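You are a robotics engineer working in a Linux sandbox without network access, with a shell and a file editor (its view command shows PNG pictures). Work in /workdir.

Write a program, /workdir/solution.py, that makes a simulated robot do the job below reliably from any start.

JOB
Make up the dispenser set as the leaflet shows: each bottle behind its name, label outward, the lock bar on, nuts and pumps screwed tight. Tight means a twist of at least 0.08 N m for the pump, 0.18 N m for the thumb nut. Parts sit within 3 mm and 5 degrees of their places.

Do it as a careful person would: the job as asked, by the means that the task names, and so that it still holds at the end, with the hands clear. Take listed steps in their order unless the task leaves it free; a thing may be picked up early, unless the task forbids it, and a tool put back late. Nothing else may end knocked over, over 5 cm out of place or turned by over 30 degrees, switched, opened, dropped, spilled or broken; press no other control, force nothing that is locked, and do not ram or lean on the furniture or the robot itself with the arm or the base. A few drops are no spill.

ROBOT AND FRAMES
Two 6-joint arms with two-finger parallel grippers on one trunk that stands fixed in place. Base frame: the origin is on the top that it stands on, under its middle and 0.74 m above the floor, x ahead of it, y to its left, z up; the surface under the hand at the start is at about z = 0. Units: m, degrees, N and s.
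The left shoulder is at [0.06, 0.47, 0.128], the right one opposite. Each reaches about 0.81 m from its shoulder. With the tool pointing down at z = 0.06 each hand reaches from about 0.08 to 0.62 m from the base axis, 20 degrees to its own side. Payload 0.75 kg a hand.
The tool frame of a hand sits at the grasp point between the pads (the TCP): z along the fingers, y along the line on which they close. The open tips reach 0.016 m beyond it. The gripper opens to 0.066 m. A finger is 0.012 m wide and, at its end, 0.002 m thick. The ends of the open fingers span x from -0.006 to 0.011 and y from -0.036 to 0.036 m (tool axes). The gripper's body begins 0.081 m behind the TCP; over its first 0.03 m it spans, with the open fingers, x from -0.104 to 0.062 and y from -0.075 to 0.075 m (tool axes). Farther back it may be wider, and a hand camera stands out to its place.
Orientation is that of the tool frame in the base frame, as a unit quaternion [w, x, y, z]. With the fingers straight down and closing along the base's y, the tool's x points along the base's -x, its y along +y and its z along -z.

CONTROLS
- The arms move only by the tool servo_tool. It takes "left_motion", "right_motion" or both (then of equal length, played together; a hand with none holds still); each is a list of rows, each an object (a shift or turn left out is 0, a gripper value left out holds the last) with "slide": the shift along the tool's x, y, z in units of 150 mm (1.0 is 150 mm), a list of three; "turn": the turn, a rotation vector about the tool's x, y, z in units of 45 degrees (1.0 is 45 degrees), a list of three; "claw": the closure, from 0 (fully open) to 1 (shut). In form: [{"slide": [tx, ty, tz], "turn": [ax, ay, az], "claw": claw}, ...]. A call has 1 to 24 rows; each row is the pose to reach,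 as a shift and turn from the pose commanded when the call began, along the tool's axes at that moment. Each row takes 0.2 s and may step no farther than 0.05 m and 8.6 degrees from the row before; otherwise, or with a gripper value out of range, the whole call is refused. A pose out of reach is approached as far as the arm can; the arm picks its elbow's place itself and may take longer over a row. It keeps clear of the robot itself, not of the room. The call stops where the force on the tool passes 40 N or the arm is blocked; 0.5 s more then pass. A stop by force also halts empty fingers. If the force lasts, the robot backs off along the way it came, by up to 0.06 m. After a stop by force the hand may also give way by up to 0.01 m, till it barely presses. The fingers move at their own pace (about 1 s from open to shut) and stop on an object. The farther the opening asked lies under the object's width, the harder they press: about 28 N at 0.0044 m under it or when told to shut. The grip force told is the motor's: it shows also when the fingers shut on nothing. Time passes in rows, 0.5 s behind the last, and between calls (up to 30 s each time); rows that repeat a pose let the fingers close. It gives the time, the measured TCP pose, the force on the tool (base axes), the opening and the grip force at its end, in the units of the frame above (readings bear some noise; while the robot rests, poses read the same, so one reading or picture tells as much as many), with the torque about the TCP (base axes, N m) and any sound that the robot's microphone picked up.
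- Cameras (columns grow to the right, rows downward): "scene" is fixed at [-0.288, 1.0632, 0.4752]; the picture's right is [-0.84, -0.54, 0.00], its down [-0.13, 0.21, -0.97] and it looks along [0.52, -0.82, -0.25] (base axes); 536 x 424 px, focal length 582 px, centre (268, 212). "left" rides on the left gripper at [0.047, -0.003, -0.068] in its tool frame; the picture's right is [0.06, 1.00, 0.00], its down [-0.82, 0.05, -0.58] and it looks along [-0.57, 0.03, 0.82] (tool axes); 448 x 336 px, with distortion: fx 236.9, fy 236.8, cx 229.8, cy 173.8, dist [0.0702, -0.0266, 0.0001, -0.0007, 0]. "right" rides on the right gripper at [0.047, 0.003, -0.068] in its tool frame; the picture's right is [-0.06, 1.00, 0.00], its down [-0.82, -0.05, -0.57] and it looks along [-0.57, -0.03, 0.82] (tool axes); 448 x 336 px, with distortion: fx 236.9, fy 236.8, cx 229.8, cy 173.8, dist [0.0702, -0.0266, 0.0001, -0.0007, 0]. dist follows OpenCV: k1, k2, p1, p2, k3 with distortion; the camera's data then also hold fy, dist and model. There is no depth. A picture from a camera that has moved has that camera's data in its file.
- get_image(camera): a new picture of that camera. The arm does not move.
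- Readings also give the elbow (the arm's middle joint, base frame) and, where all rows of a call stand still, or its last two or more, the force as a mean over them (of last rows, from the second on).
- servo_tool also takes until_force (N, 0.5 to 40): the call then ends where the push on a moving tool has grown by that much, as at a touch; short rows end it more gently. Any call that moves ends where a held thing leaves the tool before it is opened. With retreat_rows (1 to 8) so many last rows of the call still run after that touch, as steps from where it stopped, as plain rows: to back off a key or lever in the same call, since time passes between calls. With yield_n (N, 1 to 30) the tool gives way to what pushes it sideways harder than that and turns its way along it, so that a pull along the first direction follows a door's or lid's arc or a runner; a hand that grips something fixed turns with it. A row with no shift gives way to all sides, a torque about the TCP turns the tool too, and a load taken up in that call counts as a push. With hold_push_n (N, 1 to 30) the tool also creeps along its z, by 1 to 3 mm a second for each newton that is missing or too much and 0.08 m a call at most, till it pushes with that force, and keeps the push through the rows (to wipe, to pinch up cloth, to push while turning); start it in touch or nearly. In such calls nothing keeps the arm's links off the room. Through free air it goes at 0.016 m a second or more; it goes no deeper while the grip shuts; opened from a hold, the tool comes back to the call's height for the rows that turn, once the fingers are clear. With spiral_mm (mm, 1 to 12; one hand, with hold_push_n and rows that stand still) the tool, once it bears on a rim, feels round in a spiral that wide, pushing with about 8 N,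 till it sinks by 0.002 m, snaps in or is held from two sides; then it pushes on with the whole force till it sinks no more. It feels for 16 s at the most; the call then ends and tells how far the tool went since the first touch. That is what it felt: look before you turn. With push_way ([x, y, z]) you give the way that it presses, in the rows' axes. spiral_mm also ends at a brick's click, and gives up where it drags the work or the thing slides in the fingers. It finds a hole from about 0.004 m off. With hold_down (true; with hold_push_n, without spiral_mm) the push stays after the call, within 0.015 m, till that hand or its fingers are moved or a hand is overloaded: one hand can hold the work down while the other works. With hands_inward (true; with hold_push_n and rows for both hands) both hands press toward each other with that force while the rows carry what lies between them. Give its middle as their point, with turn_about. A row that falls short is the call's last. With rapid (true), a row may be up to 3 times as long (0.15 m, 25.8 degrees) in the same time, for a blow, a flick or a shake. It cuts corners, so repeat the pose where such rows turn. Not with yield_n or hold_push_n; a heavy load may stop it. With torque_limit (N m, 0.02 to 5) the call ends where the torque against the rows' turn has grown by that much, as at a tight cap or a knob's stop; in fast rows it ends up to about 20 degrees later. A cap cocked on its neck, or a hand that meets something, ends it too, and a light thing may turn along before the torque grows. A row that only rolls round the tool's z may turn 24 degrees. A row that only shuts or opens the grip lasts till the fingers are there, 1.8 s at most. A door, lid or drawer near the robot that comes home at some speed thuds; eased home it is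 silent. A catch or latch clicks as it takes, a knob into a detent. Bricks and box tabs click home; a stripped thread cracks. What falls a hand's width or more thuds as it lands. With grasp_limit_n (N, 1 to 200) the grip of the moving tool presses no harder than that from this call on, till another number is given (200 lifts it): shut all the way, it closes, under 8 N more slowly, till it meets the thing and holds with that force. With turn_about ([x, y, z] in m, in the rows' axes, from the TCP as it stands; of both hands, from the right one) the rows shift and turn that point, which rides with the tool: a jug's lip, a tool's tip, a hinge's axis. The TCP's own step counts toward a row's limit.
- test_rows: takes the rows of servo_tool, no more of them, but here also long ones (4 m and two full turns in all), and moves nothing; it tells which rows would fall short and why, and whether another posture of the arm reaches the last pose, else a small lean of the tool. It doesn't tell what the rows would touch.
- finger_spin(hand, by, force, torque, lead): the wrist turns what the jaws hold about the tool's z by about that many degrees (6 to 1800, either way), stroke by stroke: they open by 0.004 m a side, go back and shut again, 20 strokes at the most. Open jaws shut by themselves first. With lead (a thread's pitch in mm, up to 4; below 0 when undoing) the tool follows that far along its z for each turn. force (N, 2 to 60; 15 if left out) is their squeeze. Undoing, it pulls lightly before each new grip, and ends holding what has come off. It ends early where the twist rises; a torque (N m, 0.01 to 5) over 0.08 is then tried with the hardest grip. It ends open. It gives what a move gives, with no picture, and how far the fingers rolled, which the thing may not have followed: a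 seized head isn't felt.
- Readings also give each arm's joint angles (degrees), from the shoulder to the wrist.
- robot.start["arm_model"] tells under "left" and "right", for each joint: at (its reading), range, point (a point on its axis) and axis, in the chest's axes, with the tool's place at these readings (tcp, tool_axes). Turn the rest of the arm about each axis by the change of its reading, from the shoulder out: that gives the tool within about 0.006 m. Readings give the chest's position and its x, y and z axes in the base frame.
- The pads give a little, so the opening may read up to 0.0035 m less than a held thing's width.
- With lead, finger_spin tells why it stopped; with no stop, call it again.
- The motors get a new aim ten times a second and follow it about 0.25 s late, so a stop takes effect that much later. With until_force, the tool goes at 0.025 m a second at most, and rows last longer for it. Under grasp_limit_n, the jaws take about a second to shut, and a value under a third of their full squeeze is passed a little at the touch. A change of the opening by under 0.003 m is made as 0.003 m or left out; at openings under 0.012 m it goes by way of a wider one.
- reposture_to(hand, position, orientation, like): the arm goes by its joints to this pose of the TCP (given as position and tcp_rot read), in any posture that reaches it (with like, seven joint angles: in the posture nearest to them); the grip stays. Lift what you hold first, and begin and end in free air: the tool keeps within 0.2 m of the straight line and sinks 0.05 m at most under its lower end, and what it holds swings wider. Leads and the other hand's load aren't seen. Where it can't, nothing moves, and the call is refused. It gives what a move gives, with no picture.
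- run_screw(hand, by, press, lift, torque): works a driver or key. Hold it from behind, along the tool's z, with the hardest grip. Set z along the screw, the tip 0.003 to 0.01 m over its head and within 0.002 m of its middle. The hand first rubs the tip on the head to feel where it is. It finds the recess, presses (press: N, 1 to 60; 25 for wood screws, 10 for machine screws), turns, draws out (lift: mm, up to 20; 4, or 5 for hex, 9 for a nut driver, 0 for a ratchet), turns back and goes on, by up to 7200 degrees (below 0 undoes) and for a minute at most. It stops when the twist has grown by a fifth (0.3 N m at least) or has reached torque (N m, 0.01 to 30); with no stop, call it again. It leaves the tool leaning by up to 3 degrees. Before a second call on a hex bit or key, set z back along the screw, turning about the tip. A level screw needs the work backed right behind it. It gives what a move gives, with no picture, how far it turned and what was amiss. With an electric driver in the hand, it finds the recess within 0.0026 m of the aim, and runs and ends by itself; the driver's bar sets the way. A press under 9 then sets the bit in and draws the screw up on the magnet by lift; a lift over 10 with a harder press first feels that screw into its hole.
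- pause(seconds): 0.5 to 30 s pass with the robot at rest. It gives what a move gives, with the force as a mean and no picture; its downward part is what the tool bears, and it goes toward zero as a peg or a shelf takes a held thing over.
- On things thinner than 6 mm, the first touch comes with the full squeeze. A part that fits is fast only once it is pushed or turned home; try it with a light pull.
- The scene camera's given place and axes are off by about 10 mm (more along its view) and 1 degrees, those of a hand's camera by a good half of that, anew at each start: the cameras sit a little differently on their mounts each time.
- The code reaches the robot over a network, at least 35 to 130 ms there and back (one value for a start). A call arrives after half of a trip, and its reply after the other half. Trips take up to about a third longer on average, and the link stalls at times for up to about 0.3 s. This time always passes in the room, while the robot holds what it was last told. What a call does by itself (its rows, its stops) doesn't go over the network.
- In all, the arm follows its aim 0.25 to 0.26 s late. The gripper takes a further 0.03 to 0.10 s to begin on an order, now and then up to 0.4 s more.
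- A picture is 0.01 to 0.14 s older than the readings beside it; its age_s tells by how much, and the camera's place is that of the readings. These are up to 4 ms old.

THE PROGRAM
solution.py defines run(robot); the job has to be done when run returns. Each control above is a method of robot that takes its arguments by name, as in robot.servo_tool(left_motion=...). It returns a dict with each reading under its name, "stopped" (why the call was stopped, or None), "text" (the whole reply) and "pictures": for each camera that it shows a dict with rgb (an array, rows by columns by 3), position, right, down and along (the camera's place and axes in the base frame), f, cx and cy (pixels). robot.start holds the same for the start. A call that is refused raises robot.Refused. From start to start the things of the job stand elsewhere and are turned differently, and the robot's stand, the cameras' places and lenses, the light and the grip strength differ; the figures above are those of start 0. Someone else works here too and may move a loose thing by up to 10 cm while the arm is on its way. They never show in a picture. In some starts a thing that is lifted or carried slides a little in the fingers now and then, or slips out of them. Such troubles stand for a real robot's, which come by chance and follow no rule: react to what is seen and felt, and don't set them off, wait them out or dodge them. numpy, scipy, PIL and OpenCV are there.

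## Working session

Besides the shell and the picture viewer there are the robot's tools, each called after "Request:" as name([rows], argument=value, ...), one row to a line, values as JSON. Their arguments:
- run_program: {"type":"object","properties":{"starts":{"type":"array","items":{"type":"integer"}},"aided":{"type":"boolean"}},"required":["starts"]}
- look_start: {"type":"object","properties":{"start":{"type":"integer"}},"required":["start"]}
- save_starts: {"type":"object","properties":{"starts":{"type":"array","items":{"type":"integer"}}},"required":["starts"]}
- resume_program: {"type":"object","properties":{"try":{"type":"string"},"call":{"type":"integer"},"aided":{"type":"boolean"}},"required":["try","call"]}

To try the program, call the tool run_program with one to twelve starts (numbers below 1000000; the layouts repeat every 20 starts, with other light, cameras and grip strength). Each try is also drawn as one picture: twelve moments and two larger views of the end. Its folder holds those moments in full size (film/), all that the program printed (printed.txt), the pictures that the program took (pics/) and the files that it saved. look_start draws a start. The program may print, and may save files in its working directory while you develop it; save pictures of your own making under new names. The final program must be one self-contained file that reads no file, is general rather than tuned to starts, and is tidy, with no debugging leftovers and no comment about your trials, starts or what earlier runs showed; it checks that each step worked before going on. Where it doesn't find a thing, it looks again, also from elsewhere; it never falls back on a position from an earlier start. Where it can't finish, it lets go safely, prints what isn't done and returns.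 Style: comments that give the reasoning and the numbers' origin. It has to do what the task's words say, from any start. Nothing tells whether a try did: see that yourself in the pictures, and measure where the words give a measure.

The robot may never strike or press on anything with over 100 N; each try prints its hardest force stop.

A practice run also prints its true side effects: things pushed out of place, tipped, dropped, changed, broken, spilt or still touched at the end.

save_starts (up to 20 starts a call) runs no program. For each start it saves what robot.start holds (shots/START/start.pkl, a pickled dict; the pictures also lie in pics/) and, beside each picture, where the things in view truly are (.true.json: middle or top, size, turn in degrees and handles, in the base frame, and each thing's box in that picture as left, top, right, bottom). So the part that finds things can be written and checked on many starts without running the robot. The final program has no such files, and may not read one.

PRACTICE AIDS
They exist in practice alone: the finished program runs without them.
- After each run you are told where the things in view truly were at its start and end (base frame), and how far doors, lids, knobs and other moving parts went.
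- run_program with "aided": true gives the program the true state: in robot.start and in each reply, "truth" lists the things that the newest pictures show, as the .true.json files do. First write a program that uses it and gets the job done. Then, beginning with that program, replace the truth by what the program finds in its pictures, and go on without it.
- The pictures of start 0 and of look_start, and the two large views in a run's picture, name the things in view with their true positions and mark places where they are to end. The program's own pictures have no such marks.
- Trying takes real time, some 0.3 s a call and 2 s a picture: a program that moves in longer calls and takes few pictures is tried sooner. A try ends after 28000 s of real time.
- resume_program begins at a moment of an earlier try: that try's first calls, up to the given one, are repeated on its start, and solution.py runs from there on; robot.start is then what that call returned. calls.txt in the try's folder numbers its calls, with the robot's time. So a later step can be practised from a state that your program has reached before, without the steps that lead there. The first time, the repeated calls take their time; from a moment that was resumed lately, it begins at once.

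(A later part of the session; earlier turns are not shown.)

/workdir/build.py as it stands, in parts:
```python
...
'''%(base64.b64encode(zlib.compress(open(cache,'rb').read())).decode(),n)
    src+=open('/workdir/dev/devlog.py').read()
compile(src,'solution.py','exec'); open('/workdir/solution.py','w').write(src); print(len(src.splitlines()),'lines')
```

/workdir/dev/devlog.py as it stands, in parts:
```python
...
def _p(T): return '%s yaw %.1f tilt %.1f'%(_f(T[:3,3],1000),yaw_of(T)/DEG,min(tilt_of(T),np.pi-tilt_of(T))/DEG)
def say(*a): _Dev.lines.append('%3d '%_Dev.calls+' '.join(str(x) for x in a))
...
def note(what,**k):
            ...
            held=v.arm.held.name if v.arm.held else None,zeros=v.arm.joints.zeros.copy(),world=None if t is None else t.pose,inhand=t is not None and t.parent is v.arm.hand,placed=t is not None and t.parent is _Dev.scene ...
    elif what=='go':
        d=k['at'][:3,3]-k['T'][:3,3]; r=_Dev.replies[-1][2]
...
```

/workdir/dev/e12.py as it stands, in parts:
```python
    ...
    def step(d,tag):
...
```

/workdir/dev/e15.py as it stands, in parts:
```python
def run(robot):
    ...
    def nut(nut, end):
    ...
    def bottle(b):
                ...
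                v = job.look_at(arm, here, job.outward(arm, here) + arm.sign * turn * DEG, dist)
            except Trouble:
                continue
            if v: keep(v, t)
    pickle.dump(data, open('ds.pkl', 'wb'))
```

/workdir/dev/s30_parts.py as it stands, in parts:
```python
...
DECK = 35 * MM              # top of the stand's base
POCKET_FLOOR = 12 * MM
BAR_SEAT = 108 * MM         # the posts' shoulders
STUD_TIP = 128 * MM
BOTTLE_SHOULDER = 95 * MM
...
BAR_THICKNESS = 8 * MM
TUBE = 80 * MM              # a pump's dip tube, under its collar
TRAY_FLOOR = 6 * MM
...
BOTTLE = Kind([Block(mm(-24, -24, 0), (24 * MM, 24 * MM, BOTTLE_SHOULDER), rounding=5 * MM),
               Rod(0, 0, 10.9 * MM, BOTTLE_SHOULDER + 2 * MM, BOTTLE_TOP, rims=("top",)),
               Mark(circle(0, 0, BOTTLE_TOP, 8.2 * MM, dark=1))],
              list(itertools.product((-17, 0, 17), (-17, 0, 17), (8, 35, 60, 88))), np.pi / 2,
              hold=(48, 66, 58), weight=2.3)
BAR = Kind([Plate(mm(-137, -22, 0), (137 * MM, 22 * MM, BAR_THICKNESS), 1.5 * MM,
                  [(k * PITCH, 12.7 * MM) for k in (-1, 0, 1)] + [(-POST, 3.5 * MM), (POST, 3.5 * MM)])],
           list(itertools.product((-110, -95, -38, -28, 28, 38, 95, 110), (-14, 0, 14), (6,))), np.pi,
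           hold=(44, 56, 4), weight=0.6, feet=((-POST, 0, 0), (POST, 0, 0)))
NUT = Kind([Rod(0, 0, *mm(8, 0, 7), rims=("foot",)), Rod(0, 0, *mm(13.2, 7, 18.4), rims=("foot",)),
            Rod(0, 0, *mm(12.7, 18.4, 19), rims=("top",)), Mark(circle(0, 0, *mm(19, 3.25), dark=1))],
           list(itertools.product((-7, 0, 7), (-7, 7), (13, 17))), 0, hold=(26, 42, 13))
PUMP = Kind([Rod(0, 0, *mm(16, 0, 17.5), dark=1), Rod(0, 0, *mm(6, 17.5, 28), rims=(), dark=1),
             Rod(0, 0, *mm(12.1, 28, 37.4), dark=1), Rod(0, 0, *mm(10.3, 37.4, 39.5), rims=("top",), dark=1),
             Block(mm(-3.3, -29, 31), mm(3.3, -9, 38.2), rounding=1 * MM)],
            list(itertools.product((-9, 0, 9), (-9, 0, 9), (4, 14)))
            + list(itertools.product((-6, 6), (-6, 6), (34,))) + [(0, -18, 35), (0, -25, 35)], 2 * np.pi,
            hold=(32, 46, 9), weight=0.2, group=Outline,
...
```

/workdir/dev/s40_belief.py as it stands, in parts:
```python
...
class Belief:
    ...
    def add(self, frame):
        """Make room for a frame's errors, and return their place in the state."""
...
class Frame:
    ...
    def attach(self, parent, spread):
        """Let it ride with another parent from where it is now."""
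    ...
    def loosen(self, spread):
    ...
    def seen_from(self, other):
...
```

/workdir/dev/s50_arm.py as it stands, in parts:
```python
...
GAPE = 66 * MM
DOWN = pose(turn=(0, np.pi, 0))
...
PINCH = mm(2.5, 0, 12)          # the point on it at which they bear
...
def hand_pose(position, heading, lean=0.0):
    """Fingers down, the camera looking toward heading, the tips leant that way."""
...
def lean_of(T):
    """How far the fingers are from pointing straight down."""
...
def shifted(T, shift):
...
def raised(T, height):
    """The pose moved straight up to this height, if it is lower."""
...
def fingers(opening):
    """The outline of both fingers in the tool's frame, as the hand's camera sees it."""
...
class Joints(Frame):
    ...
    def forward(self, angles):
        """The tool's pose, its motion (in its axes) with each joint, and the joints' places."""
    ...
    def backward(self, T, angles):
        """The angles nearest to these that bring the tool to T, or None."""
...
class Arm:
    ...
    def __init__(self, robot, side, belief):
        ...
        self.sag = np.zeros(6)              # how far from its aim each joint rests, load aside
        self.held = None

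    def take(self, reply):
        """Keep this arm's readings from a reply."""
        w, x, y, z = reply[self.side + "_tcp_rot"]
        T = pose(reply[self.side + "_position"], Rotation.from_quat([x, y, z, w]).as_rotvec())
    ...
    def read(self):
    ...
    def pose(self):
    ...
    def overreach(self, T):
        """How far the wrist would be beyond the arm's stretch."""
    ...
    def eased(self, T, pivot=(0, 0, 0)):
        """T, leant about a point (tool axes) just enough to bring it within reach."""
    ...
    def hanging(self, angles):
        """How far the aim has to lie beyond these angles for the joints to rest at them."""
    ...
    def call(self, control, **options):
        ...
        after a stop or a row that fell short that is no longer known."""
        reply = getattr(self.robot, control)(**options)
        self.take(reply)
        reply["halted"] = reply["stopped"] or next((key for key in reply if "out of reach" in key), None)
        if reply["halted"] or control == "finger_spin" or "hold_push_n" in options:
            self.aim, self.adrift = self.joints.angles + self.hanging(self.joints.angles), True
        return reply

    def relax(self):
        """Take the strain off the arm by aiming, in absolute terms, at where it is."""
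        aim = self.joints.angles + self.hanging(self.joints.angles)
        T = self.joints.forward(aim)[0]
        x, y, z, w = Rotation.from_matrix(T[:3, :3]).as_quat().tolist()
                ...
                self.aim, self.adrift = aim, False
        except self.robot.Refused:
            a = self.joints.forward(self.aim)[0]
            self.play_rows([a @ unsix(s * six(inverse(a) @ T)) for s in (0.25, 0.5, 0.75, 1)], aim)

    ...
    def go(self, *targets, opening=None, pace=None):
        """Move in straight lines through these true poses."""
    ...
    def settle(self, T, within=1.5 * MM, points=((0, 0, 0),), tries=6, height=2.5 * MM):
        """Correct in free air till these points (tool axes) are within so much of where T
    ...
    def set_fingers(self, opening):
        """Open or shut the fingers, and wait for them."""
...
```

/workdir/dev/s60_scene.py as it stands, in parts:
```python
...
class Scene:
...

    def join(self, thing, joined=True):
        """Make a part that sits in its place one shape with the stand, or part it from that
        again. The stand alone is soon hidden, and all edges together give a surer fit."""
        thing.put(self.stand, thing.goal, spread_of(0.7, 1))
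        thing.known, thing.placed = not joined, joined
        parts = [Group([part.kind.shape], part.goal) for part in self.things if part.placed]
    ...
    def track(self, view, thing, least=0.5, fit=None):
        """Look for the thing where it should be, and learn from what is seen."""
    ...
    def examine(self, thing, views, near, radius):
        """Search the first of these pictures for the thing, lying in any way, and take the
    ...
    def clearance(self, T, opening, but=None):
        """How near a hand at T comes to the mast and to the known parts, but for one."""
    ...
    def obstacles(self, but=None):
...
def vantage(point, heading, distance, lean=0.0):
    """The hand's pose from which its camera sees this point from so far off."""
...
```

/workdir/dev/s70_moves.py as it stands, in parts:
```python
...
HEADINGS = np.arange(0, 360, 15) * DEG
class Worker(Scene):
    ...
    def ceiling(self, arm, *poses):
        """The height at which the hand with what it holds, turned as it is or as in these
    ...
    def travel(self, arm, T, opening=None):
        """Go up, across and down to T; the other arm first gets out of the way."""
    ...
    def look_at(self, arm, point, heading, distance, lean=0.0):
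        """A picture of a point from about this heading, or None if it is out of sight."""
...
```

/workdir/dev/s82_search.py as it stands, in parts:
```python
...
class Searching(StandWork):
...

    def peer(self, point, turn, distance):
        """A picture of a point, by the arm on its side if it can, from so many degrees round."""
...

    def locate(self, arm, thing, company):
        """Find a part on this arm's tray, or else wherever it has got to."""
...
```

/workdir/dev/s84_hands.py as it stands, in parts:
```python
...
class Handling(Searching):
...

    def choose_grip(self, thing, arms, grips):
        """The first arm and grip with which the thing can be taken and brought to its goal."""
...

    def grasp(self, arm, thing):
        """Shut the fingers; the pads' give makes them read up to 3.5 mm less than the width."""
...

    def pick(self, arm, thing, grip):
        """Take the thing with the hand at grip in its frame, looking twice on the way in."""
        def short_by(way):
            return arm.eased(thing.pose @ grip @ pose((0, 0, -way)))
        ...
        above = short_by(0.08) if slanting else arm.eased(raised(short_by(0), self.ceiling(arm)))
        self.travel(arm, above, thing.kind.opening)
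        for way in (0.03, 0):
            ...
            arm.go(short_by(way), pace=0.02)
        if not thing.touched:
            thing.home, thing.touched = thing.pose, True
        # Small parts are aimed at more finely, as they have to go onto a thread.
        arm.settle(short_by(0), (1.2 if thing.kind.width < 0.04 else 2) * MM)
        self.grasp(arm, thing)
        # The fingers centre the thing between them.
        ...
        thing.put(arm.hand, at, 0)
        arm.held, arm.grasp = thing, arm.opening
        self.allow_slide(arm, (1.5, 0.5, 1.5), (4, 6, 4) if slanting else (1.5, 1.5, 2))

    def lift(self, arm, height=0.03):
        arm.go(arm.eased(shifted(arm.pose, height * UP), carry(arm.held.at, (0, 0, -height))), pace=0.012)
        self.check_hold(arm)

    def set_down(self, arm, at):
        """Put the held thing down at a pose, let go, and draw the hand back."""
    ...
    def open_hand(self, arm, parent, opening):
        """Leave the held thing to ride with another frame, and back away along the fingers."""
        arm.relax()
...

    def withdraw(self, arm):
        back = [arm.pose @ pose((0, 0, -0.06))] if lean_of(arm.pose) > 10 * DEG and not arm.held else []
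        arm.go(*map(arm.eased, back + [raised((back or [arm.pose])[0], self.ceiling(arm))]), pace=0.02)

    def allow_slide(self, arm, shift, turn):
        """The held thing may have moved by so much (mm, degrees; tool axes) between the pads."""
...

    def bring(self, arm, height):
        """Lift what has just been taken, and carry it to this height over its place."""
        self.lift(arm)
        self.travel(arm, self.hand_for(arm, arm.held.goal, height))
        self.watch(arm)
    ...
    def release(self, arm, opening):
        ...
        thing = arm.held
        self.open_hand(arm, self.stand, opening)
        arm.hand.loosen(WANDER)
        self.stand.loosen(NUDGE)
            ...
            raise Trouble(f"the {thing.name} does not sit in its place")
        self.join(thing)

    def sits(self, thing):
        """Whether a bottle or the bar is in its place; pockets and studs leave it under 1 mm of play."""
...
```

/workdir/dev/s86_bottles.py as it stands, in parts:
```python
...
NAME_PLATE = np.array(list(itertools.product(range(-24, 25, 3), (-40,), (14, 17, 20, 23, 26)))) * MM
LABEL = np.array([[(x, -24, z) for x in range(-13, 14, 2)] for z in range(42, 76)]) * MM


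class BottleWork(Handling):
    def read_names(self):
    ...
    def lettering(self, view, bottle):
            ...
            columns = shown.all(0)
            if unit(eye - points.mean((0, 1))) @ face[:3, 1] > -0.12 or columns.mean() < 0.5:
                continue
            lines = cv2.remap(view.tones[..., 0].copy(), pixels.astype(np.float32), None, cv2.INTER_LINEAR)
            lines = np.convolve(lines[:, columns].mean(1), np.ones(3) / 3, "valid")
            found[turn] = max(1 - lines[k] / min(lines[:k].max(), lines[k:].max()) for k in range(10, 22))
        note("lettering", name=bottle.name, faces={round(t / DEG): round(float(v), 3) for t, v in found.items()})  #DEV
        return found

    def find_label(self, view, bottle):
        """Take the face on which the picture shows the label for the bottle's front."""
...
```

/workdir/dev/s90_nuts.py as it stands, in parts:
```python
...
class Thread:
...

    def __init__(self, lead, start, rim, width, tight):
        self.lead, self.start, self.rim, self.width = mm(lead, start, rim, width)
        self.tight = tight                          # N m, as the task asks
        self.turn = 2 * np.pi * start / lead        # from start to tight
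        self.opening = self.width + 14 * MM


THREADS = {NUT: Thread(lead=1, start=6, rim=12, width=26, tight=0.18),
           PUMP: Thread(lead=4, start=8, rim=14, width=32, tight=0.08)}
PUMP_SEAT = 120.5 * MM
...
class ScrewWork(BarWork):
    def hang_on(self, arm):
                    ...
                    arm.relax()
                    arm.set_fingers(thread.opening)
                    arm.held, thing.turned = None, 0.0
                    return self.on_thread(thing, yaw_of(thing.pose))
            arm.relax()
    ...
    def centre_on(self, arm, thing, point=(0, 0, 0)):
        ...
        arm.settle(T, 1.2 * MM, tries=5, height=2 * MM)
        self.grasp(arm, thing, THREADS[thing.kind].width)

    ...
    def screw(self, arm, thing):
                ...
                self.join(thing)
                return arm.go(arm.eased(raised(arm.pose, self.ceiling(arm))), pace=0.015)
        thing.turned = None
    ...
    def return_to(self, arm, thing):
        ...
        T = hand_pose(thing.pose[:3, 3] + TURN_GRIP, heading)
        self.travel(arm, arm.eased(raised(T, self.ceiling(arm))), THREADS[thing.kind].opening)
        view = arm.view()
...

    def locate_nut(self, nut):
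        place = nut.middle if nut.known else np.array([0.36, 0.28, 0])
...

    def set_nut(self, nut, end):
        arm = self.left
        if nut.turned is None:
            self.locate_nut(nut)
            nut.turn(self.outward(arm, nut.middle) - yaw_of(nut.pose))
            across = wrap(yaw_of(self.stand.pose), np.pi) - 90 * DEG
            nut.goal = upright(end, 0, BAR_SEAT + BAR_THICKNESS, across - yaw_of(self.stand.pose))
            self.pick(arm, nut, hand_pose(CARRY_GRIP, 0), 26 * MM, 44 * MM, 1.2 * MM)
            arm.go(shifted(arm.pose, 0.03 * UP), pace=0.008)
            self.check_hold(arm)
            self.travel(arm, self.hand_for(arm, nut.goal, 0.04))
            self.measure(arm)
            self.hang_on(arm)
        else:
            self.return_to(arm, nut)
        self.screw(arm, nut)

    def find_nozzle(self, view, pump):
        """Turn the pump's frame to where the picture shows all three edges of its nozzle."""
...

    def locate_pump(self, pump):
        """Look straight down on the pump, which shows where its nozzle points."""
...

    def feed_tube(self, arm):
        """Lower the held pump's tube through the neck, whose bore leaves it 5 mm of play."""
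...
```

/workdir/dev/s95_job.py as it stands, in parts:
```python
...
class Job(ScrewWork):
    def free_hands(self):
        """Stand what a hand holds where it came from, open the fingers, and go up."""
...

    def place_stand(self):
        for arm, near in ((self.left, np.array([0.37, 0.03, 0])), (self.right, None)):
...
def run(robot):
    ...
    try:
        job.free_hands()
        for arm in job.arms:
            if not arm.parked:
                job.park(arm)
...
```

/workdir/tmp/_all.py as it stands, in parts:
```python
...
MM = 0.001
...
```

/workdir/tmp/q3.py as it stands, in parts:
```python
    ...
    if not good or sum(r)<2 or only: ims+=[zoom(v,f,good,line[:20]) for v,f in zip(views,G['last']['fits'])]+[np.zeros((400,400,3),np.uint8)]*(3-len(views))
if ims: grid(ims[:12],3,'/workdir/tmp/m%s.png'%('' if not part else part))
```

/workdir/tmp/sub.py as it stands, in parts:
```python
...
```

```bash
cd /workdir; python3 - <<'E'
import sys; sys.path.insert(0,'tmp')
from sub import sub
s=open('dev/s82_search.py').read()
i=s.index('    def peer'); j=s.index('    def locate')
s=s[:i]+'''    def peer(self, point, heading, distance, lean):
        """A picture of a point by whichever arm is nearer to the place to take it from."""
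        for arm in sorted(self.arms, key=lambda arm: arm.overreach(vantage(point, heading, distance, lean))):
            view = self.look_at(arm, point, heading, distance, lean)
            if view is not None:
                return view
        return None

    def hunt(self, thing, last):
        """Find a part that may have fallen, looking first where it was last. One picture
        leaves it open how it lies, so a find has to be borne out from close by."""
        last = np.clip(last, (0.1, -0.45, 0), (0.5, 0.45, 0))
        patches = sorted(PATCHES, key=lambda patch: length(patch - last))
        thing.known, thing.touched = False, True
        for first, place in [(0, last), (70, last), *itertools.product((0, 70), patches)]:
            views, radius, distance = [], 0.13, 0.3
            for turn in (first, 65, -45, 10):
                arm = self.left if place[1] > self.stand.middle[1] else self.right
                view = self.peer(place, self.outward(arm, place) + arm.sign * turn * DEG, distance, 12 * DEG)
                if view is None:
                    break
                views.insert(0, view)
                agreeing = self.examine(thing, views, place, radius)
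                thing.known = agreeing > 0
                if agreeing >= 2 and len(views) >= 3:
                    note("hunted", name=thing.name, at=thing.pose)  #DEV
                    return
                if not agreeing:
                    break
                place, radius, distance = thing.middle, 0.04, 0.14 + 0.6 * thing.kind.size
            thing.known = False
        raise Trouble(f"the {thing.name} was not found")

'''+s[j:]
open('dev/s82_search.py','w').write(s)
sub('s84_hands.py','''    def pick(self, arm, thing, grip):
        """Take the thing with the hand at grip in its frame, looking twice on the way in."""
''','''    def pick(self, arm, thing, grip):
        """Take the thing with the hand at grip in its frame, looking twice on the way in."""
''','''        arm.held, arm.grasp = thing, arm.opening
''','''        arm.held, arm.grasp, arm.refuge = thing, arm.opening, lying
''','''        if not thing.touched:
            thing.home, thing.touched = thing.pose, True
''','''        lying = thing.pose
        if not thing.touched:
            thing.home, thing.touched = lying, True
''','''        arm.go(arm.eased(shifted(arm.pose, height * UP), carry(arm.held.at, (0, 0, -height))), pace=0.012)
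        self.check_hold(arm)
''','''        """Lift what has just been taken. Unless it lies, it may stand in a hole and goes along its axis."""
        thing = arm.held
        way = thing.pose[:3, 2] if tilt_of(thing.pose) < 45 * DEG else UP
        arm.go(*(arm.eased(shifted(arm.pose, h * way), carry(thing.at, (0, 0, -h))) for h in (height / 2, height)),
               pace=0.012)
        self.check_hold(arm)
''','''    def withdraw(self, arm):
        back = [arm.pose @ pose((0, 0, -0.06))] if lean_of(arm.pose) > 10 * DEG and not arm.held else []
        arm.go(*map(arm.eased, back + [raised((back or [arm.pose])[0], self.ceiling(arm))]), pace=0.02)
''','''    def withdraw(self, arm):
        """Go up over everything; an open hand first backs out along its fingers."""
        out = arm.pose @ pose((0, 0, 0 if arm.held or lean_of(arm.pose) < 10 * DEG else -0.06))
        arm.go(arm.eased(out), arm.eased(raised(out, self.ceiling(arm))), pace=0.02)
''','''        """Leave the held thing to ride with another frame, and back away along the fingers."""''',
'''        """Let go of the held thing, which from now on rides with another frame."""''',
'''        self.join(thing)

''','''
''','''    def bring(self, arm, height):
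        """Lift what has just been taken, and carry it to this height over its place."""
        self.lift(arm)
''','''    def bring(self, arm, height):
        """Carry the held thing to this height over its place."""
''','''        self.open_hand(arm, self.stand, opening)
''','''        self.open_hand(arm, self.stand, opening)
''')
sub('s50_arm.py','''        self.held = None

''','''        self.held = None
        self.grasp = 0.0                    # the opening with which that was taken
        self.refuge = None                  # where to put it down if a step fails

''')
sub('s30_parts.py','''TUBE = 80 * MM ''','''BAR_GRIPS = mm(33, -33, 99, -99)    # between its holes
NECK_RIM = 14 * MM          # how high over its place a pump rests on top of the neck
TUBE = 80 * MM ''')
sub('s90_nuts.py','''    def __init__(self, lead, start, rim, width, tight):
        self.lead, self.start, self.rim, self.width = mm(lead, start, rim, width)''','''    def __init__(self, lead, start, rim, tight):
        self.lead, self.start, self.rim = mm(lead, start, rim)''','''        self.opening = self.width + 14 * MM
''','','rim=12, width=26,','rim=12,','rim=14, width=32,','rim=NECK_RIM / MM,','self.grasp(arm, thing, THREADS[thing.kind].width)','self.grasp(arm, thing)',
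'''self.ceiling(arm))), THREADS[thing.kind].opening)''','''self.ceiling(arm))), thing.kind.opening)''',
'''            thing.turned = None
            raise Trouble(f"the {thing.name} is no longer where it was seen")''','''            if thing.turned < np.pi:        # so far it could still come off
                thing.turned = None
            raise Trouble(f"the {thing.name} is no longer where it was seen")''',
'''                return arm.go(arm.eased(raised(arm.pose, self.ceiling(arm))), pace=0.015)''','''                return self.withdraw(arm)''')
s=open('dev/s90_nuts.py').read().replace('thread.opening','thing.kind.opening')
i=s.index('    def locate_nut'); j=s.index('    def find_nozzle')
s=s[:i]+'''    def set_nut(self, nut, end):
        arm = self.left
        if nut.turned is None:
            nut.goal = pose((end, 0, BAR_SEAT + BAR_THICKNESS))
            self.locate(arm, nut, self.nuts)
            outward = self.outward(arm, nut.middle) - yaw_of(nut.pose)
            self.take(nut, [arm], [hand_pose(CARRY_GRIP, outward + turn) for turn in sorted(wrap(HEADINGS), key=abs)])
            # It is put on with the camera looking across the stand, which then shows on both sides.
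            across = wrap(yaw_of(self.stand.pose), np.pi) - 90 * DEG - yaw_of(self.stand.pose)
            nut.goal = upright(*nut.goal[:3, 3], across - heading_of(-nut.at[0, :3]))
            self.travel(arm, self.hand_for(arm, nut.goal, 0.04))
            self.measure(arm)
            self.hang_on(arm)
        else:
            self.return_to(arm, nut)
        self.screw(arm, nut)

'''+s[j:]
i=s.index('    def locate_pump'); j=s.index('    def feed_tube')
s=s[:i]+'''    def aim_nozzle(self, pump):
        """Look straight down on a standing pump, which shows where its nozzle points."""
        for heading in (0, 90, -60):
            view = self.peer(carry(pump.pose, mm(0, 0, 30)), heading * DEG, 0.14, -10 * DEG)
            pump.loosen(spread_of((3, 3, 1), (0.5, 0.5, 3)))
            if view is None:
                continue
            seen = self.track(view, pump, 0.4) if pump.turned is None else self.track_stand(view)
            if seen and self.find_nozzle(view, pump):
                self.track(view, pump)
                return
        raise Trouble("it cannot be seen where a pump's nozzle points")

'''+s[j:]
i=s.index('    def feed_tube')
s=s[:i]+'''    def feed_tube(self, arm, goal):
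        """Lower the held pump's tube through the neck, whose bore leaves it 5 mm of play."""
        pump = arm.held

        def at(height):     # of the collar over the neck
            return self.hand_for(arm, goal, NECK_RIM + height, (0, 0, -min(height, TUBE)))

        self.travel(arm, at(TUBE + 0.02))
        if tilt_of(DOWN @ pump.at) > 10 * DEG:      # the collar may then hide the tube from this hand
            self.watch(arm)
        for _ in range(4):
            self.measure(arm)
            arm.settle(at(TUBE + 0.011), 1.5 * MM, [carry(pump.at, (0, 0, -TUBE))])
            self.measure(arm)
            off = carry(pump.seen_from(self.stand), (0, 0, -TUBE)) - goal[:3, 3]
            if length(off[:2]) < 2.5 * MM:
                return arm.go(at(TUBE), at(0.06), at(0.04), pace=0.005)
        raise Trouble("the pump's tube cannot be brought over the neck")

    def set_down(self, arm, at):
        """A pump cannot stand on the top; it is left standing in its bottle's neck."""
        pump = arm.held
        if pump.kind is not PUMP or tilt_of(at) > 45 * DEG:
            return super().set_down(arm, at)
        goal = upright(*pump.goal[:3, 3], yaw_of(at) - yaw_of(self.stand.pose))
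        self.feed_tube(arm, goal)
        self.measure(arm)
        arm.go(self.hand_for(arm, goal, NECK_RIM), pace=0.004)
        if (np.abs(self.measure(arm)[0]) > mm(8, 8, 22)).any():
            raise Trouble("the pump's tube has missed the neck")
        self.open_hand(arm, None, PUMP.opening)

    def set_pump(self, pump, bottle):
        arm = self.right
        if pump.turned is None:
            # It gets tight after two whole turns, so put on facing front it ends as in the leaflet.
            pump.goal = pose((bottle.goal[0, 3], 0, PUMP_SEAT))
            self.locate(arm, pump, [self.rack, *self.pumps])
            if tilt_of(pump.pose) < 20 * DEG:
                self.aim_nozzle(pump)
            in_neck = (np.abs(self.astray(pump)[0]) < mm(10, 10, 25)).all()
            grips = [hand_pose(TURN_GRIP, h * DEG) for h in (90, -90)]
            grips.sort(key=lambda grip: (self.stand.pose @ pump.goal @ grip)[1, 0])
            self.take(pump, [arm], grips, 0.02 if in_neck else TUBE + 0.01, self.stand.pose @ pump.goal)
            if not in_neck:
                self.feed_tube(arm, pump.goal)
            self.hang_on(arm)
        else:
            self.aim_nozzle(pump)
            self.return_to(arm, pump)
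        self.screw(arm, pump)
'''
open('dev/s90_nuts.py','w').write(s)

s=open('dev/s86_bottles.py').read()
i=s.index('    def find_label')
s=s[:i]+'''    def find_label(self, bottle):
        """By how much the label is turned from the bottle's front. The faces are looked at one
        by one, till it is seen or three are blank; the first is the one nearest to the arm."""
        faces, turns = {}, np.arange(4) * np.pi / 2
        facing = yaw_of(bottle.pose) + np.pi / 2       # the heading from which its front is seen
        if bottle.parent is None:
            turns = sorted(turns, key=lambda turn: abs(wrap(facing + turn - np.pi / 8)))
        for turn, lean in itertools.product(turns, (22, 32)):
            if turn in faces:
                continue
            view = self.peer(bottle.middle, facing + turn, 0.26, lean * DEG)
            if view is not None and self.track(view, bottle, 0.4):
                faces.update(self.lettering(view, bottle))
            if max(faces.values(), default=0) > 0.12:
                return max(faces, key=faces.get)
        if len(faces) == 3:
            return next(turn for turn in turns if turn not in faces)
        raise Trouble(f"the label of the {bottle.name} was not found")

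    def set_bottle(self, bottle):
        self.locate(self.left, bottle, self.bottles)
        if tilt_of(bottle.pose) < 35 * DEG:
            bottle.turn(self.find_label(bottle))
        if not self.sits(bottle):
            # The tips go 0.018 m under the shoulder, no more, so as to fit between two bottles.
            # Looking across the stand, the camera sees it on both sides of the bottle.
            grips = [grip_at(0, BOTTLE_SHOULDER - 2 * MM, h * DEG) for h in (90, -90, 0, 180)]
            arm = self.take(bottle, self.arms, grips)
            self.bring(arm, 0.06)
            self.enter(arm, 28 * MM, DECK - POCKET_FLOOR, 2.2 * MM, (6 * MM, 3 * MM))
            self.seat(arm)
            self.release(arm, 55 * MM)
            if self.find_label(bottle) != 0:
                raise Trouble(f"the label of the {bottle.name} does not face outward")
        self.join(bottle)
'''
s=s.replace("class BottleWork(Handling)","class BottleWork(Salvage)")
s=s.replace('''            if unit(eye - points.mean((0, 1))) @ face[:3, 1] > -0.12 or columns.mean() < 0.5:
                continue
''','''            slant = -unit(eye - points.mean((0, 1))) @ face[:3, 1]
            if slant < 0.12 or columns.mean() < 0.5:
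                continue
''').replace('''            found[turn] = max(1 - lines[k] / min(lines[:k].max(), lines[k:].max()) for k in range(10, 22))
''','''            darker = max(1 - lines[k] / min(lines[:k].max(), lines[k:].max()) for k in range(10, 22))
            if darker > LETTERS or slant > 0.3:     # at a glance, letters may blur away
                found[turn] = darker
''').replace("> 0.12:\n                return max(faces","> LETTERS:\n                return max(faces").replace('''for z in range(42, 76)]) * MM
''','''for z in range(42, 76)]) * MM
LETTERS = 0.12      # a line of letters is darker than the paper by over this share
''')
open('dev/s86_bottles.py','w').write(s)
E
cat > dev/s85_salvage.py <<'E'


# ---------------------------------------------------------------- fallen parts
# A part on its side is taken with the hand slanting one way, and stood up with the
# hand slanting the other way. One that is upside down is first laid on its side.

class Salvage(Handling):
    def __init__(self, robot):
        super().__init__(robot)
        self.dice = np.random.default_rng(0)

    def slanting_grips(self, thing):
        """The ways to take a part as it lies, the best first: arm, grip, and the grip's lean on the part."""
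        kind, found = thing.kind, []
        sides = {BOTTLE: HEADINGS[::6], BAR: HEADINGS[::12]}.get(kind, HEADINGS)
        for x, side, lean in itertools.product(BAR_GRIPS if kind is BAR else [0], sides, range(-175, 180, 10)):
            grip = hand_pose((x, 0, kind.waist), side, lean * DEG) @ pose(-PINCH)
            T = thing.pose @ grip
            if lean_of(T) < 56 * DEG and abs(T[2, 1]) < 0.5:
                room = self.room(thing, thing.pose, grip)
                # Level fingers and a small lean on the part are best. A little chance
                # makes a second try go differently from a failed one.
                merit = min(room / MM, 8) - 6 * abs(T[2, 1]) - 0.05 * abs(lean) + self.dice.random()
                found += [(merit - 2 * arm.overreach(T), arm, grip, lean * DEG)
                          for arm in self.arms if room > -2 * MM and self.reaches(arm, T)]
        return [way[1:] for way in sorted(found, key=lambda way: -way[0])]

    def free_spots(self, thing):
        """Places to leave a part at, each with the room round it: where it came from, and
        the roomiest ones on the bare top in the left arm's reach."""
        others = self.obstacles(thing)

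        def room(spot, points):
            return np.linalg.norm(points[:, :2] - spot[:2], axis=1).min(initial=1.0)

        spots = [np.array([x, y, 0]) for x in np.arange(0.14, 0.47, 0.04) for y in np.arange(0.02, 0.19, 0.02)]
        spots = [(spot, min(room(spot, others), room(spot, self.trays) + 5 * MM)) for spot in spots
                 if self.left.overreach(hand_pose(spot + 0.1 * UP, 0)) < -0.02]
        spots = sorted(spots, key=lambda spot: -min(spot[1], room(spot[0], others) / 2))[:12:2]
        if thing.kind is PUMP or thing.home is None:
            return spots
        return [(thing.home[:3, 3], room(thing.home[:3, 3], others))] + spots

    def placings(self, thing, grip, lean, standing, spots):
        """Poses in which a part so held may be left, standing or on its side."""
        if thing.kind is BAR:
            yield from (thing.home @ pose(turn=yaw * UP) for yaw in (0, np.pi) if standing and thing.home is not None)
            return
        if thing.kind is PUMP and standing:
            neck = self.stand.pose @ shifted(thing.goal, NECK_RIM * UP)
            yield from (neck @ pose(turn=yaw * UP) for yaw in HEADINGS if abs(lean) < 66 * DEG)
            return
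        lean -= 0 if standing else np.sign(lean) * 90 * DEG
        # A nut rights itself from 35 degrees, so it may be let go before it is quite round.
        leans = [lean - np.sign(lean) * short * DEG for short in ((0, 10, 20) if thing.kind is NUT else (0,))]
        for lean, (spot, room), heading in itertools.product(leans, spots, HEADINGS[::2]):
            at = hand_pose((0, 0, 0), heading, lean) @ inverse(grip)
            skin = carry(at, thing.kind.skin[::3])
            middle = (skin.min(0) + skin.max(0)) / 2
            # Laid across the arm's line, it can be taken again from either end.
            across = abs(np.sin(heading - self.outward(self.left, spot))) > 0.7
            fits = np.linalg.norm((skin - middle)[:, :2], axis=1).max() + 8 * MM < room
            if abs(lean) < 60 * DEG and fits and (standing or across):
                yield shifted(at, spot - np.r_[middle[:2], skin[:, 2].min()])

    def salvage(self, thing):
        """Move a part that cannot be taken as usual, if possible to stand where it can."""
        ways, spots = self.slanting_grips(thing), self.free_spots(thing)
        for standing, (arm, grip, lean) in itertools.product((True, False), ways):
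            for at in self.placings(thing, grip, lean, standing, spots):
                if self.room(thing, at, grip) > 3 * MM and self.reaches(arm, at @ grip):
                    note("salvage", side=arm.side, lean=float(lean / DEG), hand=thing.pose @ grip, to=at, then=at @ grip, room=self.room(thing, thing.pose, grip), ways=len(ways))  #DEV
                    self.pick(arm, thing, grip, 0.03, at)
                    return self.set_down(arm, at)
        raise Trouble(f"there is no way to take the {thing.name}")

    def take(self, thing, arms, grips, height=0.03, refuge=None):
        """Lift the thing with the first arm and grip that can also bring it to its goal."""
        goal = self.stand.pose @ thing.goal
        for arm, grip in itertools.product(arms, grips):
            if (lean_of(thing.pose @ grip) < 35 * DEG and self.room(thing, thing.pose, grip) > 2 * MM
                    and self.reaches(arm, thing.pose @ grip) and self.reaches(arm, arm.eased(goal @ grip))):
                self.pick(arm, thing, grip, height, refuge)
                return arm
        self.salvage(thing)
        raise Trouble(f"the {thing.name} had to be moved first")
E
cat > dev/s88_bar.py <<'E'


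# ---------------------------------------------------------------- the lock bar

class BarWork(BottleWork):
    def set_bar(self):
        bar = self.bar
        bar.goal = pose((0, 0, BAR_SEAT))
        self.locate(self.right, bar, [self.rack, bar, *self.pumps])
        if abs(wrap(yaw_of(bar.pose) - yaw_of(self.stand.pose))) > 90 * DEG:
            bar.turn(np.pi)
        if not self.sits(bar):
            # The tips end flush with its underside, where they will come between two bottles.
            grips = [grip_at(x, 16 * MM, h * DEG) for x in BAR_GRIPS for h in (0, 180)]
            grips.sort(key=lambda g: (-min(self.clearance(bar.pose @ g, BAR.opening, bar), 8 * MM),
                                      (bar.pose @ g)[0, 0] > 0))
            arm = self.take(bar, self.arms[::-1], grips)
            self.bring(arm, 0.05)
            # The necks stand 0.027 m over its seat and guide it to the studs.
            self.enter(arm, 34 * MM, STUD_TIP - BAR_SEAT, 4 * MM, (3 * MM, 2 * MM), 1 * DEG)
            self.seat(arm)
            self.release(arm, BAR.opening)
        self.join(bar)
E
python3 - <<'E'
import sys; sys.path.insert(0,'/workdir/tmp')
from sub import sub
s=open('/workdir/dev/s84_hands.py').read()
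i=s.index('    def choose_grip'); j=s.index('    def grasp')
s=s[:i]+s[j:]
i=s.index('    def lift'); j=s.index('    def set_down')
s=s[:i].rstrip('\n')+'''
        # Unless it lies on its side, it may stand in a hole, and is drawn out along its axis.
        way = lying[:3, 2] if tilt_of(lying) < 45 * DEG else UP
        arm.go(*(arm.eased(shifted(arm.pose, h * way), carry(at, (0, 0, -h))) for h in (height / 2, height)), pace=0.012)
        self.check_hold(arm)

'''+s[j:]
open('/workdir/dev/s84_hands.py','w').write(s)
sub('s84_hands.py','''    def pick(self, arm, thing, grip):
        """Take the thing with the hand at grip in its frame, looking twice on the way in."""
''','''    def pick(self, arm, thing, grip, height, refuge):
        """Take the thing with the hand at grip in its frame, looking twice on the way in, and
        lift it. If a step fails, it is to be put down at refuge, or (None) where it lay."""
''','arm.opening, lying\n','arm.opening, lying if refuge is None else refuge\n')
s=open('/workdir/dev/s95_job.py').read()
i=s.index('    def free_hands'); j=s.index('    def place_stand')
s=s[:i]+'''    def raise_hands(self):
        """Note what has been lost, let go of what is fixed, and go up."""
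        for arm in self.arms:
            if arm.held or arm.squeeze > 5:
                arm.relax()
            if arm.held and arm.opening < arm.grasp - 4 * MM:
                arm.held.attach(None, 0)
                arm.held.known, arm.held = False, None
            if arm.squeeze > 5 and not arm.held:
                arm.set_fingers(min(GAPE, arm.opening + 14 * MM))
            if arm.pose[2, 3] < self.ceiling(arm) - 0.015:
                self.withdraw(arm)

    def recover(self):
        """After a trouble: see where the stand is by now, and get both hands free."""
        self.raise_hands()
        if self.stand.known:
            self.survey_stand(self.right if self.left.held else self.left, self.stand.middle, 1)
        for arm in self.arms:
            if arm.held:
                self.set_down(arm, arm.refuge)

    def persist(self, step, *details):
        """Do a step, and try it again as long as that may help."""
        for attempt in range(10):
            try:
                if attempt:
                    self.recover()
                    # The hands can lean to make up for 0.01 m; the bar covers the posts.
                    if self.bottles[0].goal is not None and not self.bar.placed and self.spare_reach(self.stand.pose) < -0.01:
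                        self.bring_stand()
                return step(*details)
            except Trouble as trouble:
                note("TROUBLE", text=str(trouble))  #DEV
                problem = trouble
        raise problem

'''+s[j:]
s=s.replace('''        job.free_hands()
        for arm in job.arms:
            if not''','''        job.raise_hands()
        for arm in job.arms:
            if arm.held:
                job.set_down(arm, arm.refuge)
            if not''')
open('/workdir/dev/s95_job.py','w').write(s)
sub('s50_arm.py','''        reply = getattr(self.robot, control)(**options)
''','''        try:
            reply = getattr(self.robot, control)(**options)
        except self.robot.Refused as refusal:
            self.aim, self.adrift = self.joints.angles + self.hanging(self.joints.angles), True
            raise Trouble(f"the robot refused a move: {refusal}")
''','''        except self.robot.Refused:
            a = self.joints.forward(self.aim)[0]
''','''        except Trouble:
            a = self.joints.forward(before)[0]
            self.aim = before
''','''        aim = self.joints.angles + self.hanging(self.joints.angles)
        T = ''','''        before, aim = self.aim, self.joints.angles + self.hanging(self.joints.angles)
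        T = ''')
sub('devlog.py','''    elif what=='go':''','''    elif what=='examine':
        t=k['thing']; say('   examine',t.name,_p(t.pose),' '.join('r%.2f/v%.1f'%(f.rating,f.shown) for f in k['fits']))
        if k['fits']: v,f=k['views'][0],k['fits'][0]; v.drawn.append((v.visible_edges(f.shape,f.at)[1],(0,255,0) if f.rating>.48 else (0,0,255),'%s r%.2f'%(t.name,f.rating)))
    elif what=='go':''')
E
python3 build.py; cat dev/s84_hands.py | sed -n 1,90p
```

```text
2401 lines


# ---------------------------------------------------------------- taking and carrying

def grip_at(x, z, heading, lean=0.0):
    """A hand's pose, in a part's frame, with the point between its pads at x, 0, z."""
    return hand_pose((x, 0, z), heading, lean) @ pose(-PADS)


class Handling(Searching):
    def room(self, thing, at, grip):
        """How much room the open hand has on its way to this grip, with the thing at a pose."""
        T, kind = at @ grip, thing.kind
        tips = TIPS * (1, kind.opening / 2 / MM, 1)
        # The tips may come down flush with the thing's foot; the body has to pass a tray's rim.
        gap = min(carry(T, tips)[:, 2].min() - carry(at, kind.shape.skin)[:, 2].min() + 4 * MM,
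                  carry(T, CORNERS)[:, 2].min() - 15 * MM,
                  hand_clearance(carry(inverse(grip), kind.skin), kind.opening) + 4 * MM)
        if gap < 0:
            return -1.0
        others = carry(inverse(T), self.obstacles(thing))
        return min(gap, *(hand_clearance(others + (0, 0, way), kind.opening) for way in (0, 0.04, 0.08)))

    def reaches(self, arm, T):
        """Whether the arm gets to T from above, with 6 degrees of roll in hand for corrections."""
        way_in = T @ pose((0, 0, -0.08))
        return all(arm.solve(P) is not None for P in (T @ pose(turn=(0, 0, -6 * DEG)), T @ pose(turn=(0, 0, 6 * DEG)),
                                                      arm.eased(way_in), arm.eased(raised(way_in, 0.24))))

    def grasp(self, arm, thing):
        """Shut the fingers; the pads' give makes them read up to 3.5 mm less than the width."""
        arm.set_fingers(0)
        note("gripped", opening=arm.opening, squeeze=arm.squeeze)  #DEV
        if not -4.5 * MM < arm.opening - thing.kind.width < 2 * MM:
            raise Trouble(f"the fingers missed the {thing.name}")

    def pick(self, arm, thing, grip, height, refuge):
        """Take the thing with the hand at grip in its frame, looking twice on the way in, and
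        lift it. If a step fails, it is to be put down at refuge, or (None) where it lay."""
        def short_by(way):
            return arm.eased(thing.pose @ grip @ pose((0, 0, -way)))

        slanting = lean_of(short_by(0)) > 10 * DEG
        above = short_by(0.08) if slanting else arm.eased(raised(short_by(0), self.ceiling(arm)))
        self.travel(arm, above, thing.kind.opening)
        for way in (0.03, 0):
            if not self.track(arm.view(), thing, 0.35):
                raise Trouble(f"the {thing.name} is no longer where it was seen")
            arm.go(short_by(way), pace=0.02)
        lying = thing.pose
        if not thing.touched:
            thing.home, thing.touched = lying, True
        # Small parts are aimed at more finely, as they have to go onto a thread.
        arm.settle(short_by(0), (1.2 if thing.kind.width < 0.04 else 2) * MM)
        self.grasp(arm, thing)
        # The fingers centre the thing between them.
        at = thing.seen_from(arm.hand)
        at[1, 3] -= carry(at @ grip, PINCH)[1]
        thing.put(arm.hand, at, 0)
        arm.held, arm.grasp, arm.refuge = thing, arm.opening, lying if refuge is None else refuge
        self.allow_slide(arm, (1.5, 0.5, 1.5), (4, 6, 4) if slanting else (1.5, 1.5, 2))
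        # Unless it lies on its side, it may stand in a hole, and is drawn out along its axis.
        way = lying[:3, 2] if tilt_of(lying) < 45 * DEG else UP
        arm.go(*(arm.eased(shifted(arm.pose, h * way), carry(at, (0, 0, -h))) for h in (height / 2, height)), pace=0.012)
        self.check_hold(arm)

    def set_down(self, arm, at):
        """Put the held thing down at a pose, let go, and draw the hand back."""
        thing = arm.held
        self.travel(arm, shifted(at, 0.03 * UP) @ inverse(thing.at))
        self.check_hold(arm)
        arm.settle(shifted(at, 0.012 * UP) @ inverse(thing.at), 3 * MM)
        arm.go(shifted(at, -4 * MM * UP) @ inverse(thing.at), pace=0.003)
        self.open_hand(arm, None, thing.kind.opening)
        thing.put(None, at, spread_of((4, 4, 1), 4))

    def open_hand(self, arm, parent, opening):
        """Let go of the held thing, which from now on rides with another frame."""
        arm.relax()
        arm.set_fingers(opening)
        arm.held.attach(parent, spread_of((1, 1, 3), 1))
        arm.held = None
        self.withdraw(arm)

    def withdraw(self, arm):
        """Go up over everything; an open hand first backs out along its fingers."""
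        out = arm.pose @ pose((0, 0, 0 if arm.held or lean_of(arm.pose) < 10 * DEG else -0.06))
        arm.go(arm.eased(out), arm.eased(raised(out, self.ceiling(arm))), pace=0.02)

    def allow_slide(self, arm, shift, turn):
```

```bash
cd /workdir; python3 - <<'E'
import sys; sys.path.insert(0,'/workdir/tmp')
from sub import sub
sub('s86_bottles.py','itertools.product(turns, (22, 32))','itertools.product(turns, (8, 25))')
sub('s60_scene.py','''    def join(self, thing, joined=True):
        """Make a part that sits in its place one shape with the stand, or part it from that
        again. The stand alone is soon hidden, and all edges together give a surer fit."""''','''    def join(self, thing):
        """Make a part that sits in its place one shape with the stand. The stand
        alone is soon hidden, and all edges together give a surer fit."""''','thing.known, thing.placed = not joined, joined','thing.known, thing.placed = False, True')
E
cat > dev/e16.py <<'E'


# ---- injected drops: every part is let go once, at a random point of its first carry
_play, _pick = Arm.play_rows, Handling.pick
_inject = dict(rng=None, done=set(), left=None, kinds=(BOTTLE, BAR, NUT, PUMP), share=1.0)


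def _pick_hook(self, arm, thing, *a):
    if _inject['rng'] is None:
        _inject['rng'] = np.random.default_rng(int(abs(arm.robot.start['left_position'][0]) * 1e4) + _SEED)
    _inject['left'] = None
    if id(thing) not in _inject['done'] and thing.kind in _inject['kinds']:
        _inject['done'].add(id(thing))
        way = length((self.stand.pose @ thing.goal)[:2, 3] - thing.pose[:2, 3]) + (0.24 if thing.kind in (BOTTLE, NUT, BAR) else 0.26)
        _inject['left'] = _inject['rng'].uniform(0.01, way)
    return _pick(self, arm, thing, *a)


def _play_hook(self, poses, aim, opening=None, **options):
    if self.held and _inject['left'] is not None and opening is None:
        at = self.joints.forward(self.aim)[0][:3, 3]
        for k, T in enumerate(poses):
            _inject['left'] -= length(T[:3, 3] - at); at = T[:3, 3]
            if _inject['left'] < 0:
                _inject['left'] = None
                k = max(k - 1, 0); first = k // 24 * 24
                if first:
                    _play(self, poses[:first], self.joints.backward(poses[first - 1], self.joints.angles))
                part = poses[first:k + 3][:24]
                plain = self.call
                def call(control, **o):
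                    for r in o[self.side + '_motion'][k - first:]:
                        r['claw'] = float(max(0, 1 - (self.opening + 0.012) / GAPE))
                    return plain(control, **o)
                self.call = call
                try:
                    _play(self, part, self.joints.backward(part[-1], self.joints.angles))
                finally:
                    del self.call
                say('INJECTED DROP', self.held.name, _p(self.held.pose))
                self.aim, self.adrift = self.joints.angles + self.hanging(self.joints.angles), True
                self.relax()
                reply = _play(self, [self.joints.forward(self.aim)[0]], self.aim, 0)
                reply['halted'] = 'injected'
                return reply
    return _play(self, poses, aim, opening, **options)


Arm.play_rows, Handling.pick = _play_hook, _pick_hook
_SEED = 0
E
python3 build.py dev/e16.py
```

```text
2451 lines
```

Request:
run_program(starts=[100,102])

```text
start 100: the program ran to its end; ended at 1323 s after 768 calls; force stops 0; side effects: soap pump2 is still touched; soap shampoo was dropped, not set down; soap nut0 was dropped, not set down; soap body was dropped, not set down; picture: runs/049_start100/film.png
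truly, at the start (base frame, m): dispenser stand middle [0.373, 0.031, 0.064], turned -15.0 degrees; shampoo bottle middle [0.365, 0.382, 0.068], turned -88.0 degrees; conditioner bottle middle [0.465, 0.386, 0.068], turned -88.0 degrees; body wash bottle middle [0.265, 0.377, 0.068], turned -88.0 degrees; lock bar middle [0.384, -0.241, 0.024], turned -1.0 degrees; pump middle [0.291, -0.329, 0.074], turned -91.0 degrees; pump middle [0.376, -0.33, 0.074], turned -91.0 degrees; pump middle [0.461, -0.332, 0.074], turned -91.0 degrees; thumb nut middle [0.318, 0.295, 0.016], turned 2.0 degrees; thumb nut middle [0.418, 0.299, 0.016], turned 2.0 degrees; blue pump tray middle [0.383, -0.286, 0.047], turned -91.0 degrees; blue bottle tray middle [0.366, 0.347, 0.007], turned -88.0 degrees; dispenser leaflet middle [0.691, -0.036, 0.133], turned -85.0 degrees
truly, at the end (base frame, m): dispenser stand middle [0.223, 0.009, 0.064], turned 11.0 degrees; shampoo bottle middle [0.158, -0.004, 0.074], turned 11.0 degrees; conditioner bottle middle [0.223, 0.009, 0.074], turned 11.0 degrees; body wash bottle middle [0.288, 0.021, 0.074], turned 11.0 degrees; lock bar middle [0.222, 0.008, 0.112], turned 11.0 degrees; pump middle [0.291, -0.329, 0.074], turned -91.0 degrees; pump middle [0.376, -0.33, 0.074], turned -91.0 degrees; pump middle [0.291, -0.323, 0.224], turned 43.0 degrees; thumb nut middle [0.103, -0.014, 0.125], turned -115.0 degrees; thumb nut middle [0.343, 0.031, 0.125], turned -13.0 degrees; blue pump tray middle [0.383, -0.286, 0.047], turned -91.0 degrees; blue bottle tray middle [0.366, 0.347, 0.007], turned -88.0 degrees; spindle middle [0.295, 0.64, 0.056], turned 0.0 degrees; divider middle [0.185, 0.643, 0.044], turned -90.0 degrees; spindle middle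 [0.295, 0.69, 0.056], turned 0.0 degrees
Gave up, as the right hand cannot reach [0.229 0.197 0.06 ]. Not done: the pump of the shampoo bottle, the pump of the conditioner bottle, the pump of the body wash bottle.
The hands are not clear, as the right hand cannot reach [0.229 0.197 0.06 ].

start 102: the program ran to its end; ended at 1971 s after 1130 calls; force stops 0; side effects: soap nut1 was dropped, not set down; soap nut0 was dropped, not set down; soap conditioner was dropped, not set down; soap body was dropped, not set down; picture: runs/049_start102/film.png
truly, at the start (base frame, m): dispenser stand middle [0.334, 0.048, 0.064], turned 0.0 degrees; shampoo bottle middle [0.345, 0.354, 0.068], turned -80.0 degrees; conditioner bottle middle [0.443, 0.37, 0.068], turned -80.0 degrees; body wash bottle middle [0.246, 0.337, 0.068], turned -80.0 degrees; lock bar middle [0.37, -0.178, 0.024], turned -7.0 degrees; pump middle [0.268, -0.256, 0.074], turned -97.0 degrees; pump middle [0.353, -0.267, 0.074], turned -97.0 degrees; pump middle [0.437, -0.277, 0.074], turned -97.0 degrees; thumb nut middle [0.31, 0.261, 0.016], turned 10.0 degrees; thumb nut middle [0.408, 0.278, 0.016], turned 10.0 degrees; blue pump tray middle [0.365, -0.223, 0.047], turned -97.0 degrees; blue bottle tray middle [0.35, 0.319, 0.007], turned -80.0 degrees; dispenser leaflet middle [0.698, -0.009, 0.133], turned -83.0 degrees
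truly, at the end (base frame, m): dispenser stand middle [0.202, 0.007, 0.064], turned 11.0 degrees; shampoo bottle middle [0.137, -0.006, 0.074], turned 9.0 degrees; conditioner bottle middle [0.202, 0.007, 0.074], turned 9.0 degrees; body wash bottle middle [0.267, 0.019, 0.074], turned 9.0 degrees; lock bar middle [0.201, 0.006, 0.112], turned 11.0 degrees; pump middle [0.201, 0.0, 0.1], turned -6.0 degrees; pump middle [0.268, 0.013, 0.1], turned 10.0 degrees; pump middle [0.137, -0.012, 0.1], turned -5.0 degrees; thumb nut middle [0.322, 0.03, 0.125], turned -151.0 degrees; thumb nut middle [0.082, -0.016, 0.125], turned -52.0 degrees; blue pump tray middle [0.364, -0.223, 0.047], turned -97.0 degrees; blue bottle tray middle [0.351, 0.319, 0.007], turned -80.0 degrees; spindle middle [0.295, 0.64, 0.056], turned 0.0 degrees; divider middle [0.185, 0.643, 0.044], turned -90.0 degrees; spindle middle [0.295, 0.69, 0.056], turned 0.0 degrees; divider middle [0.185, 0.691, 0.044], turned -90.0 degrees
The dispenser set is made up.
```

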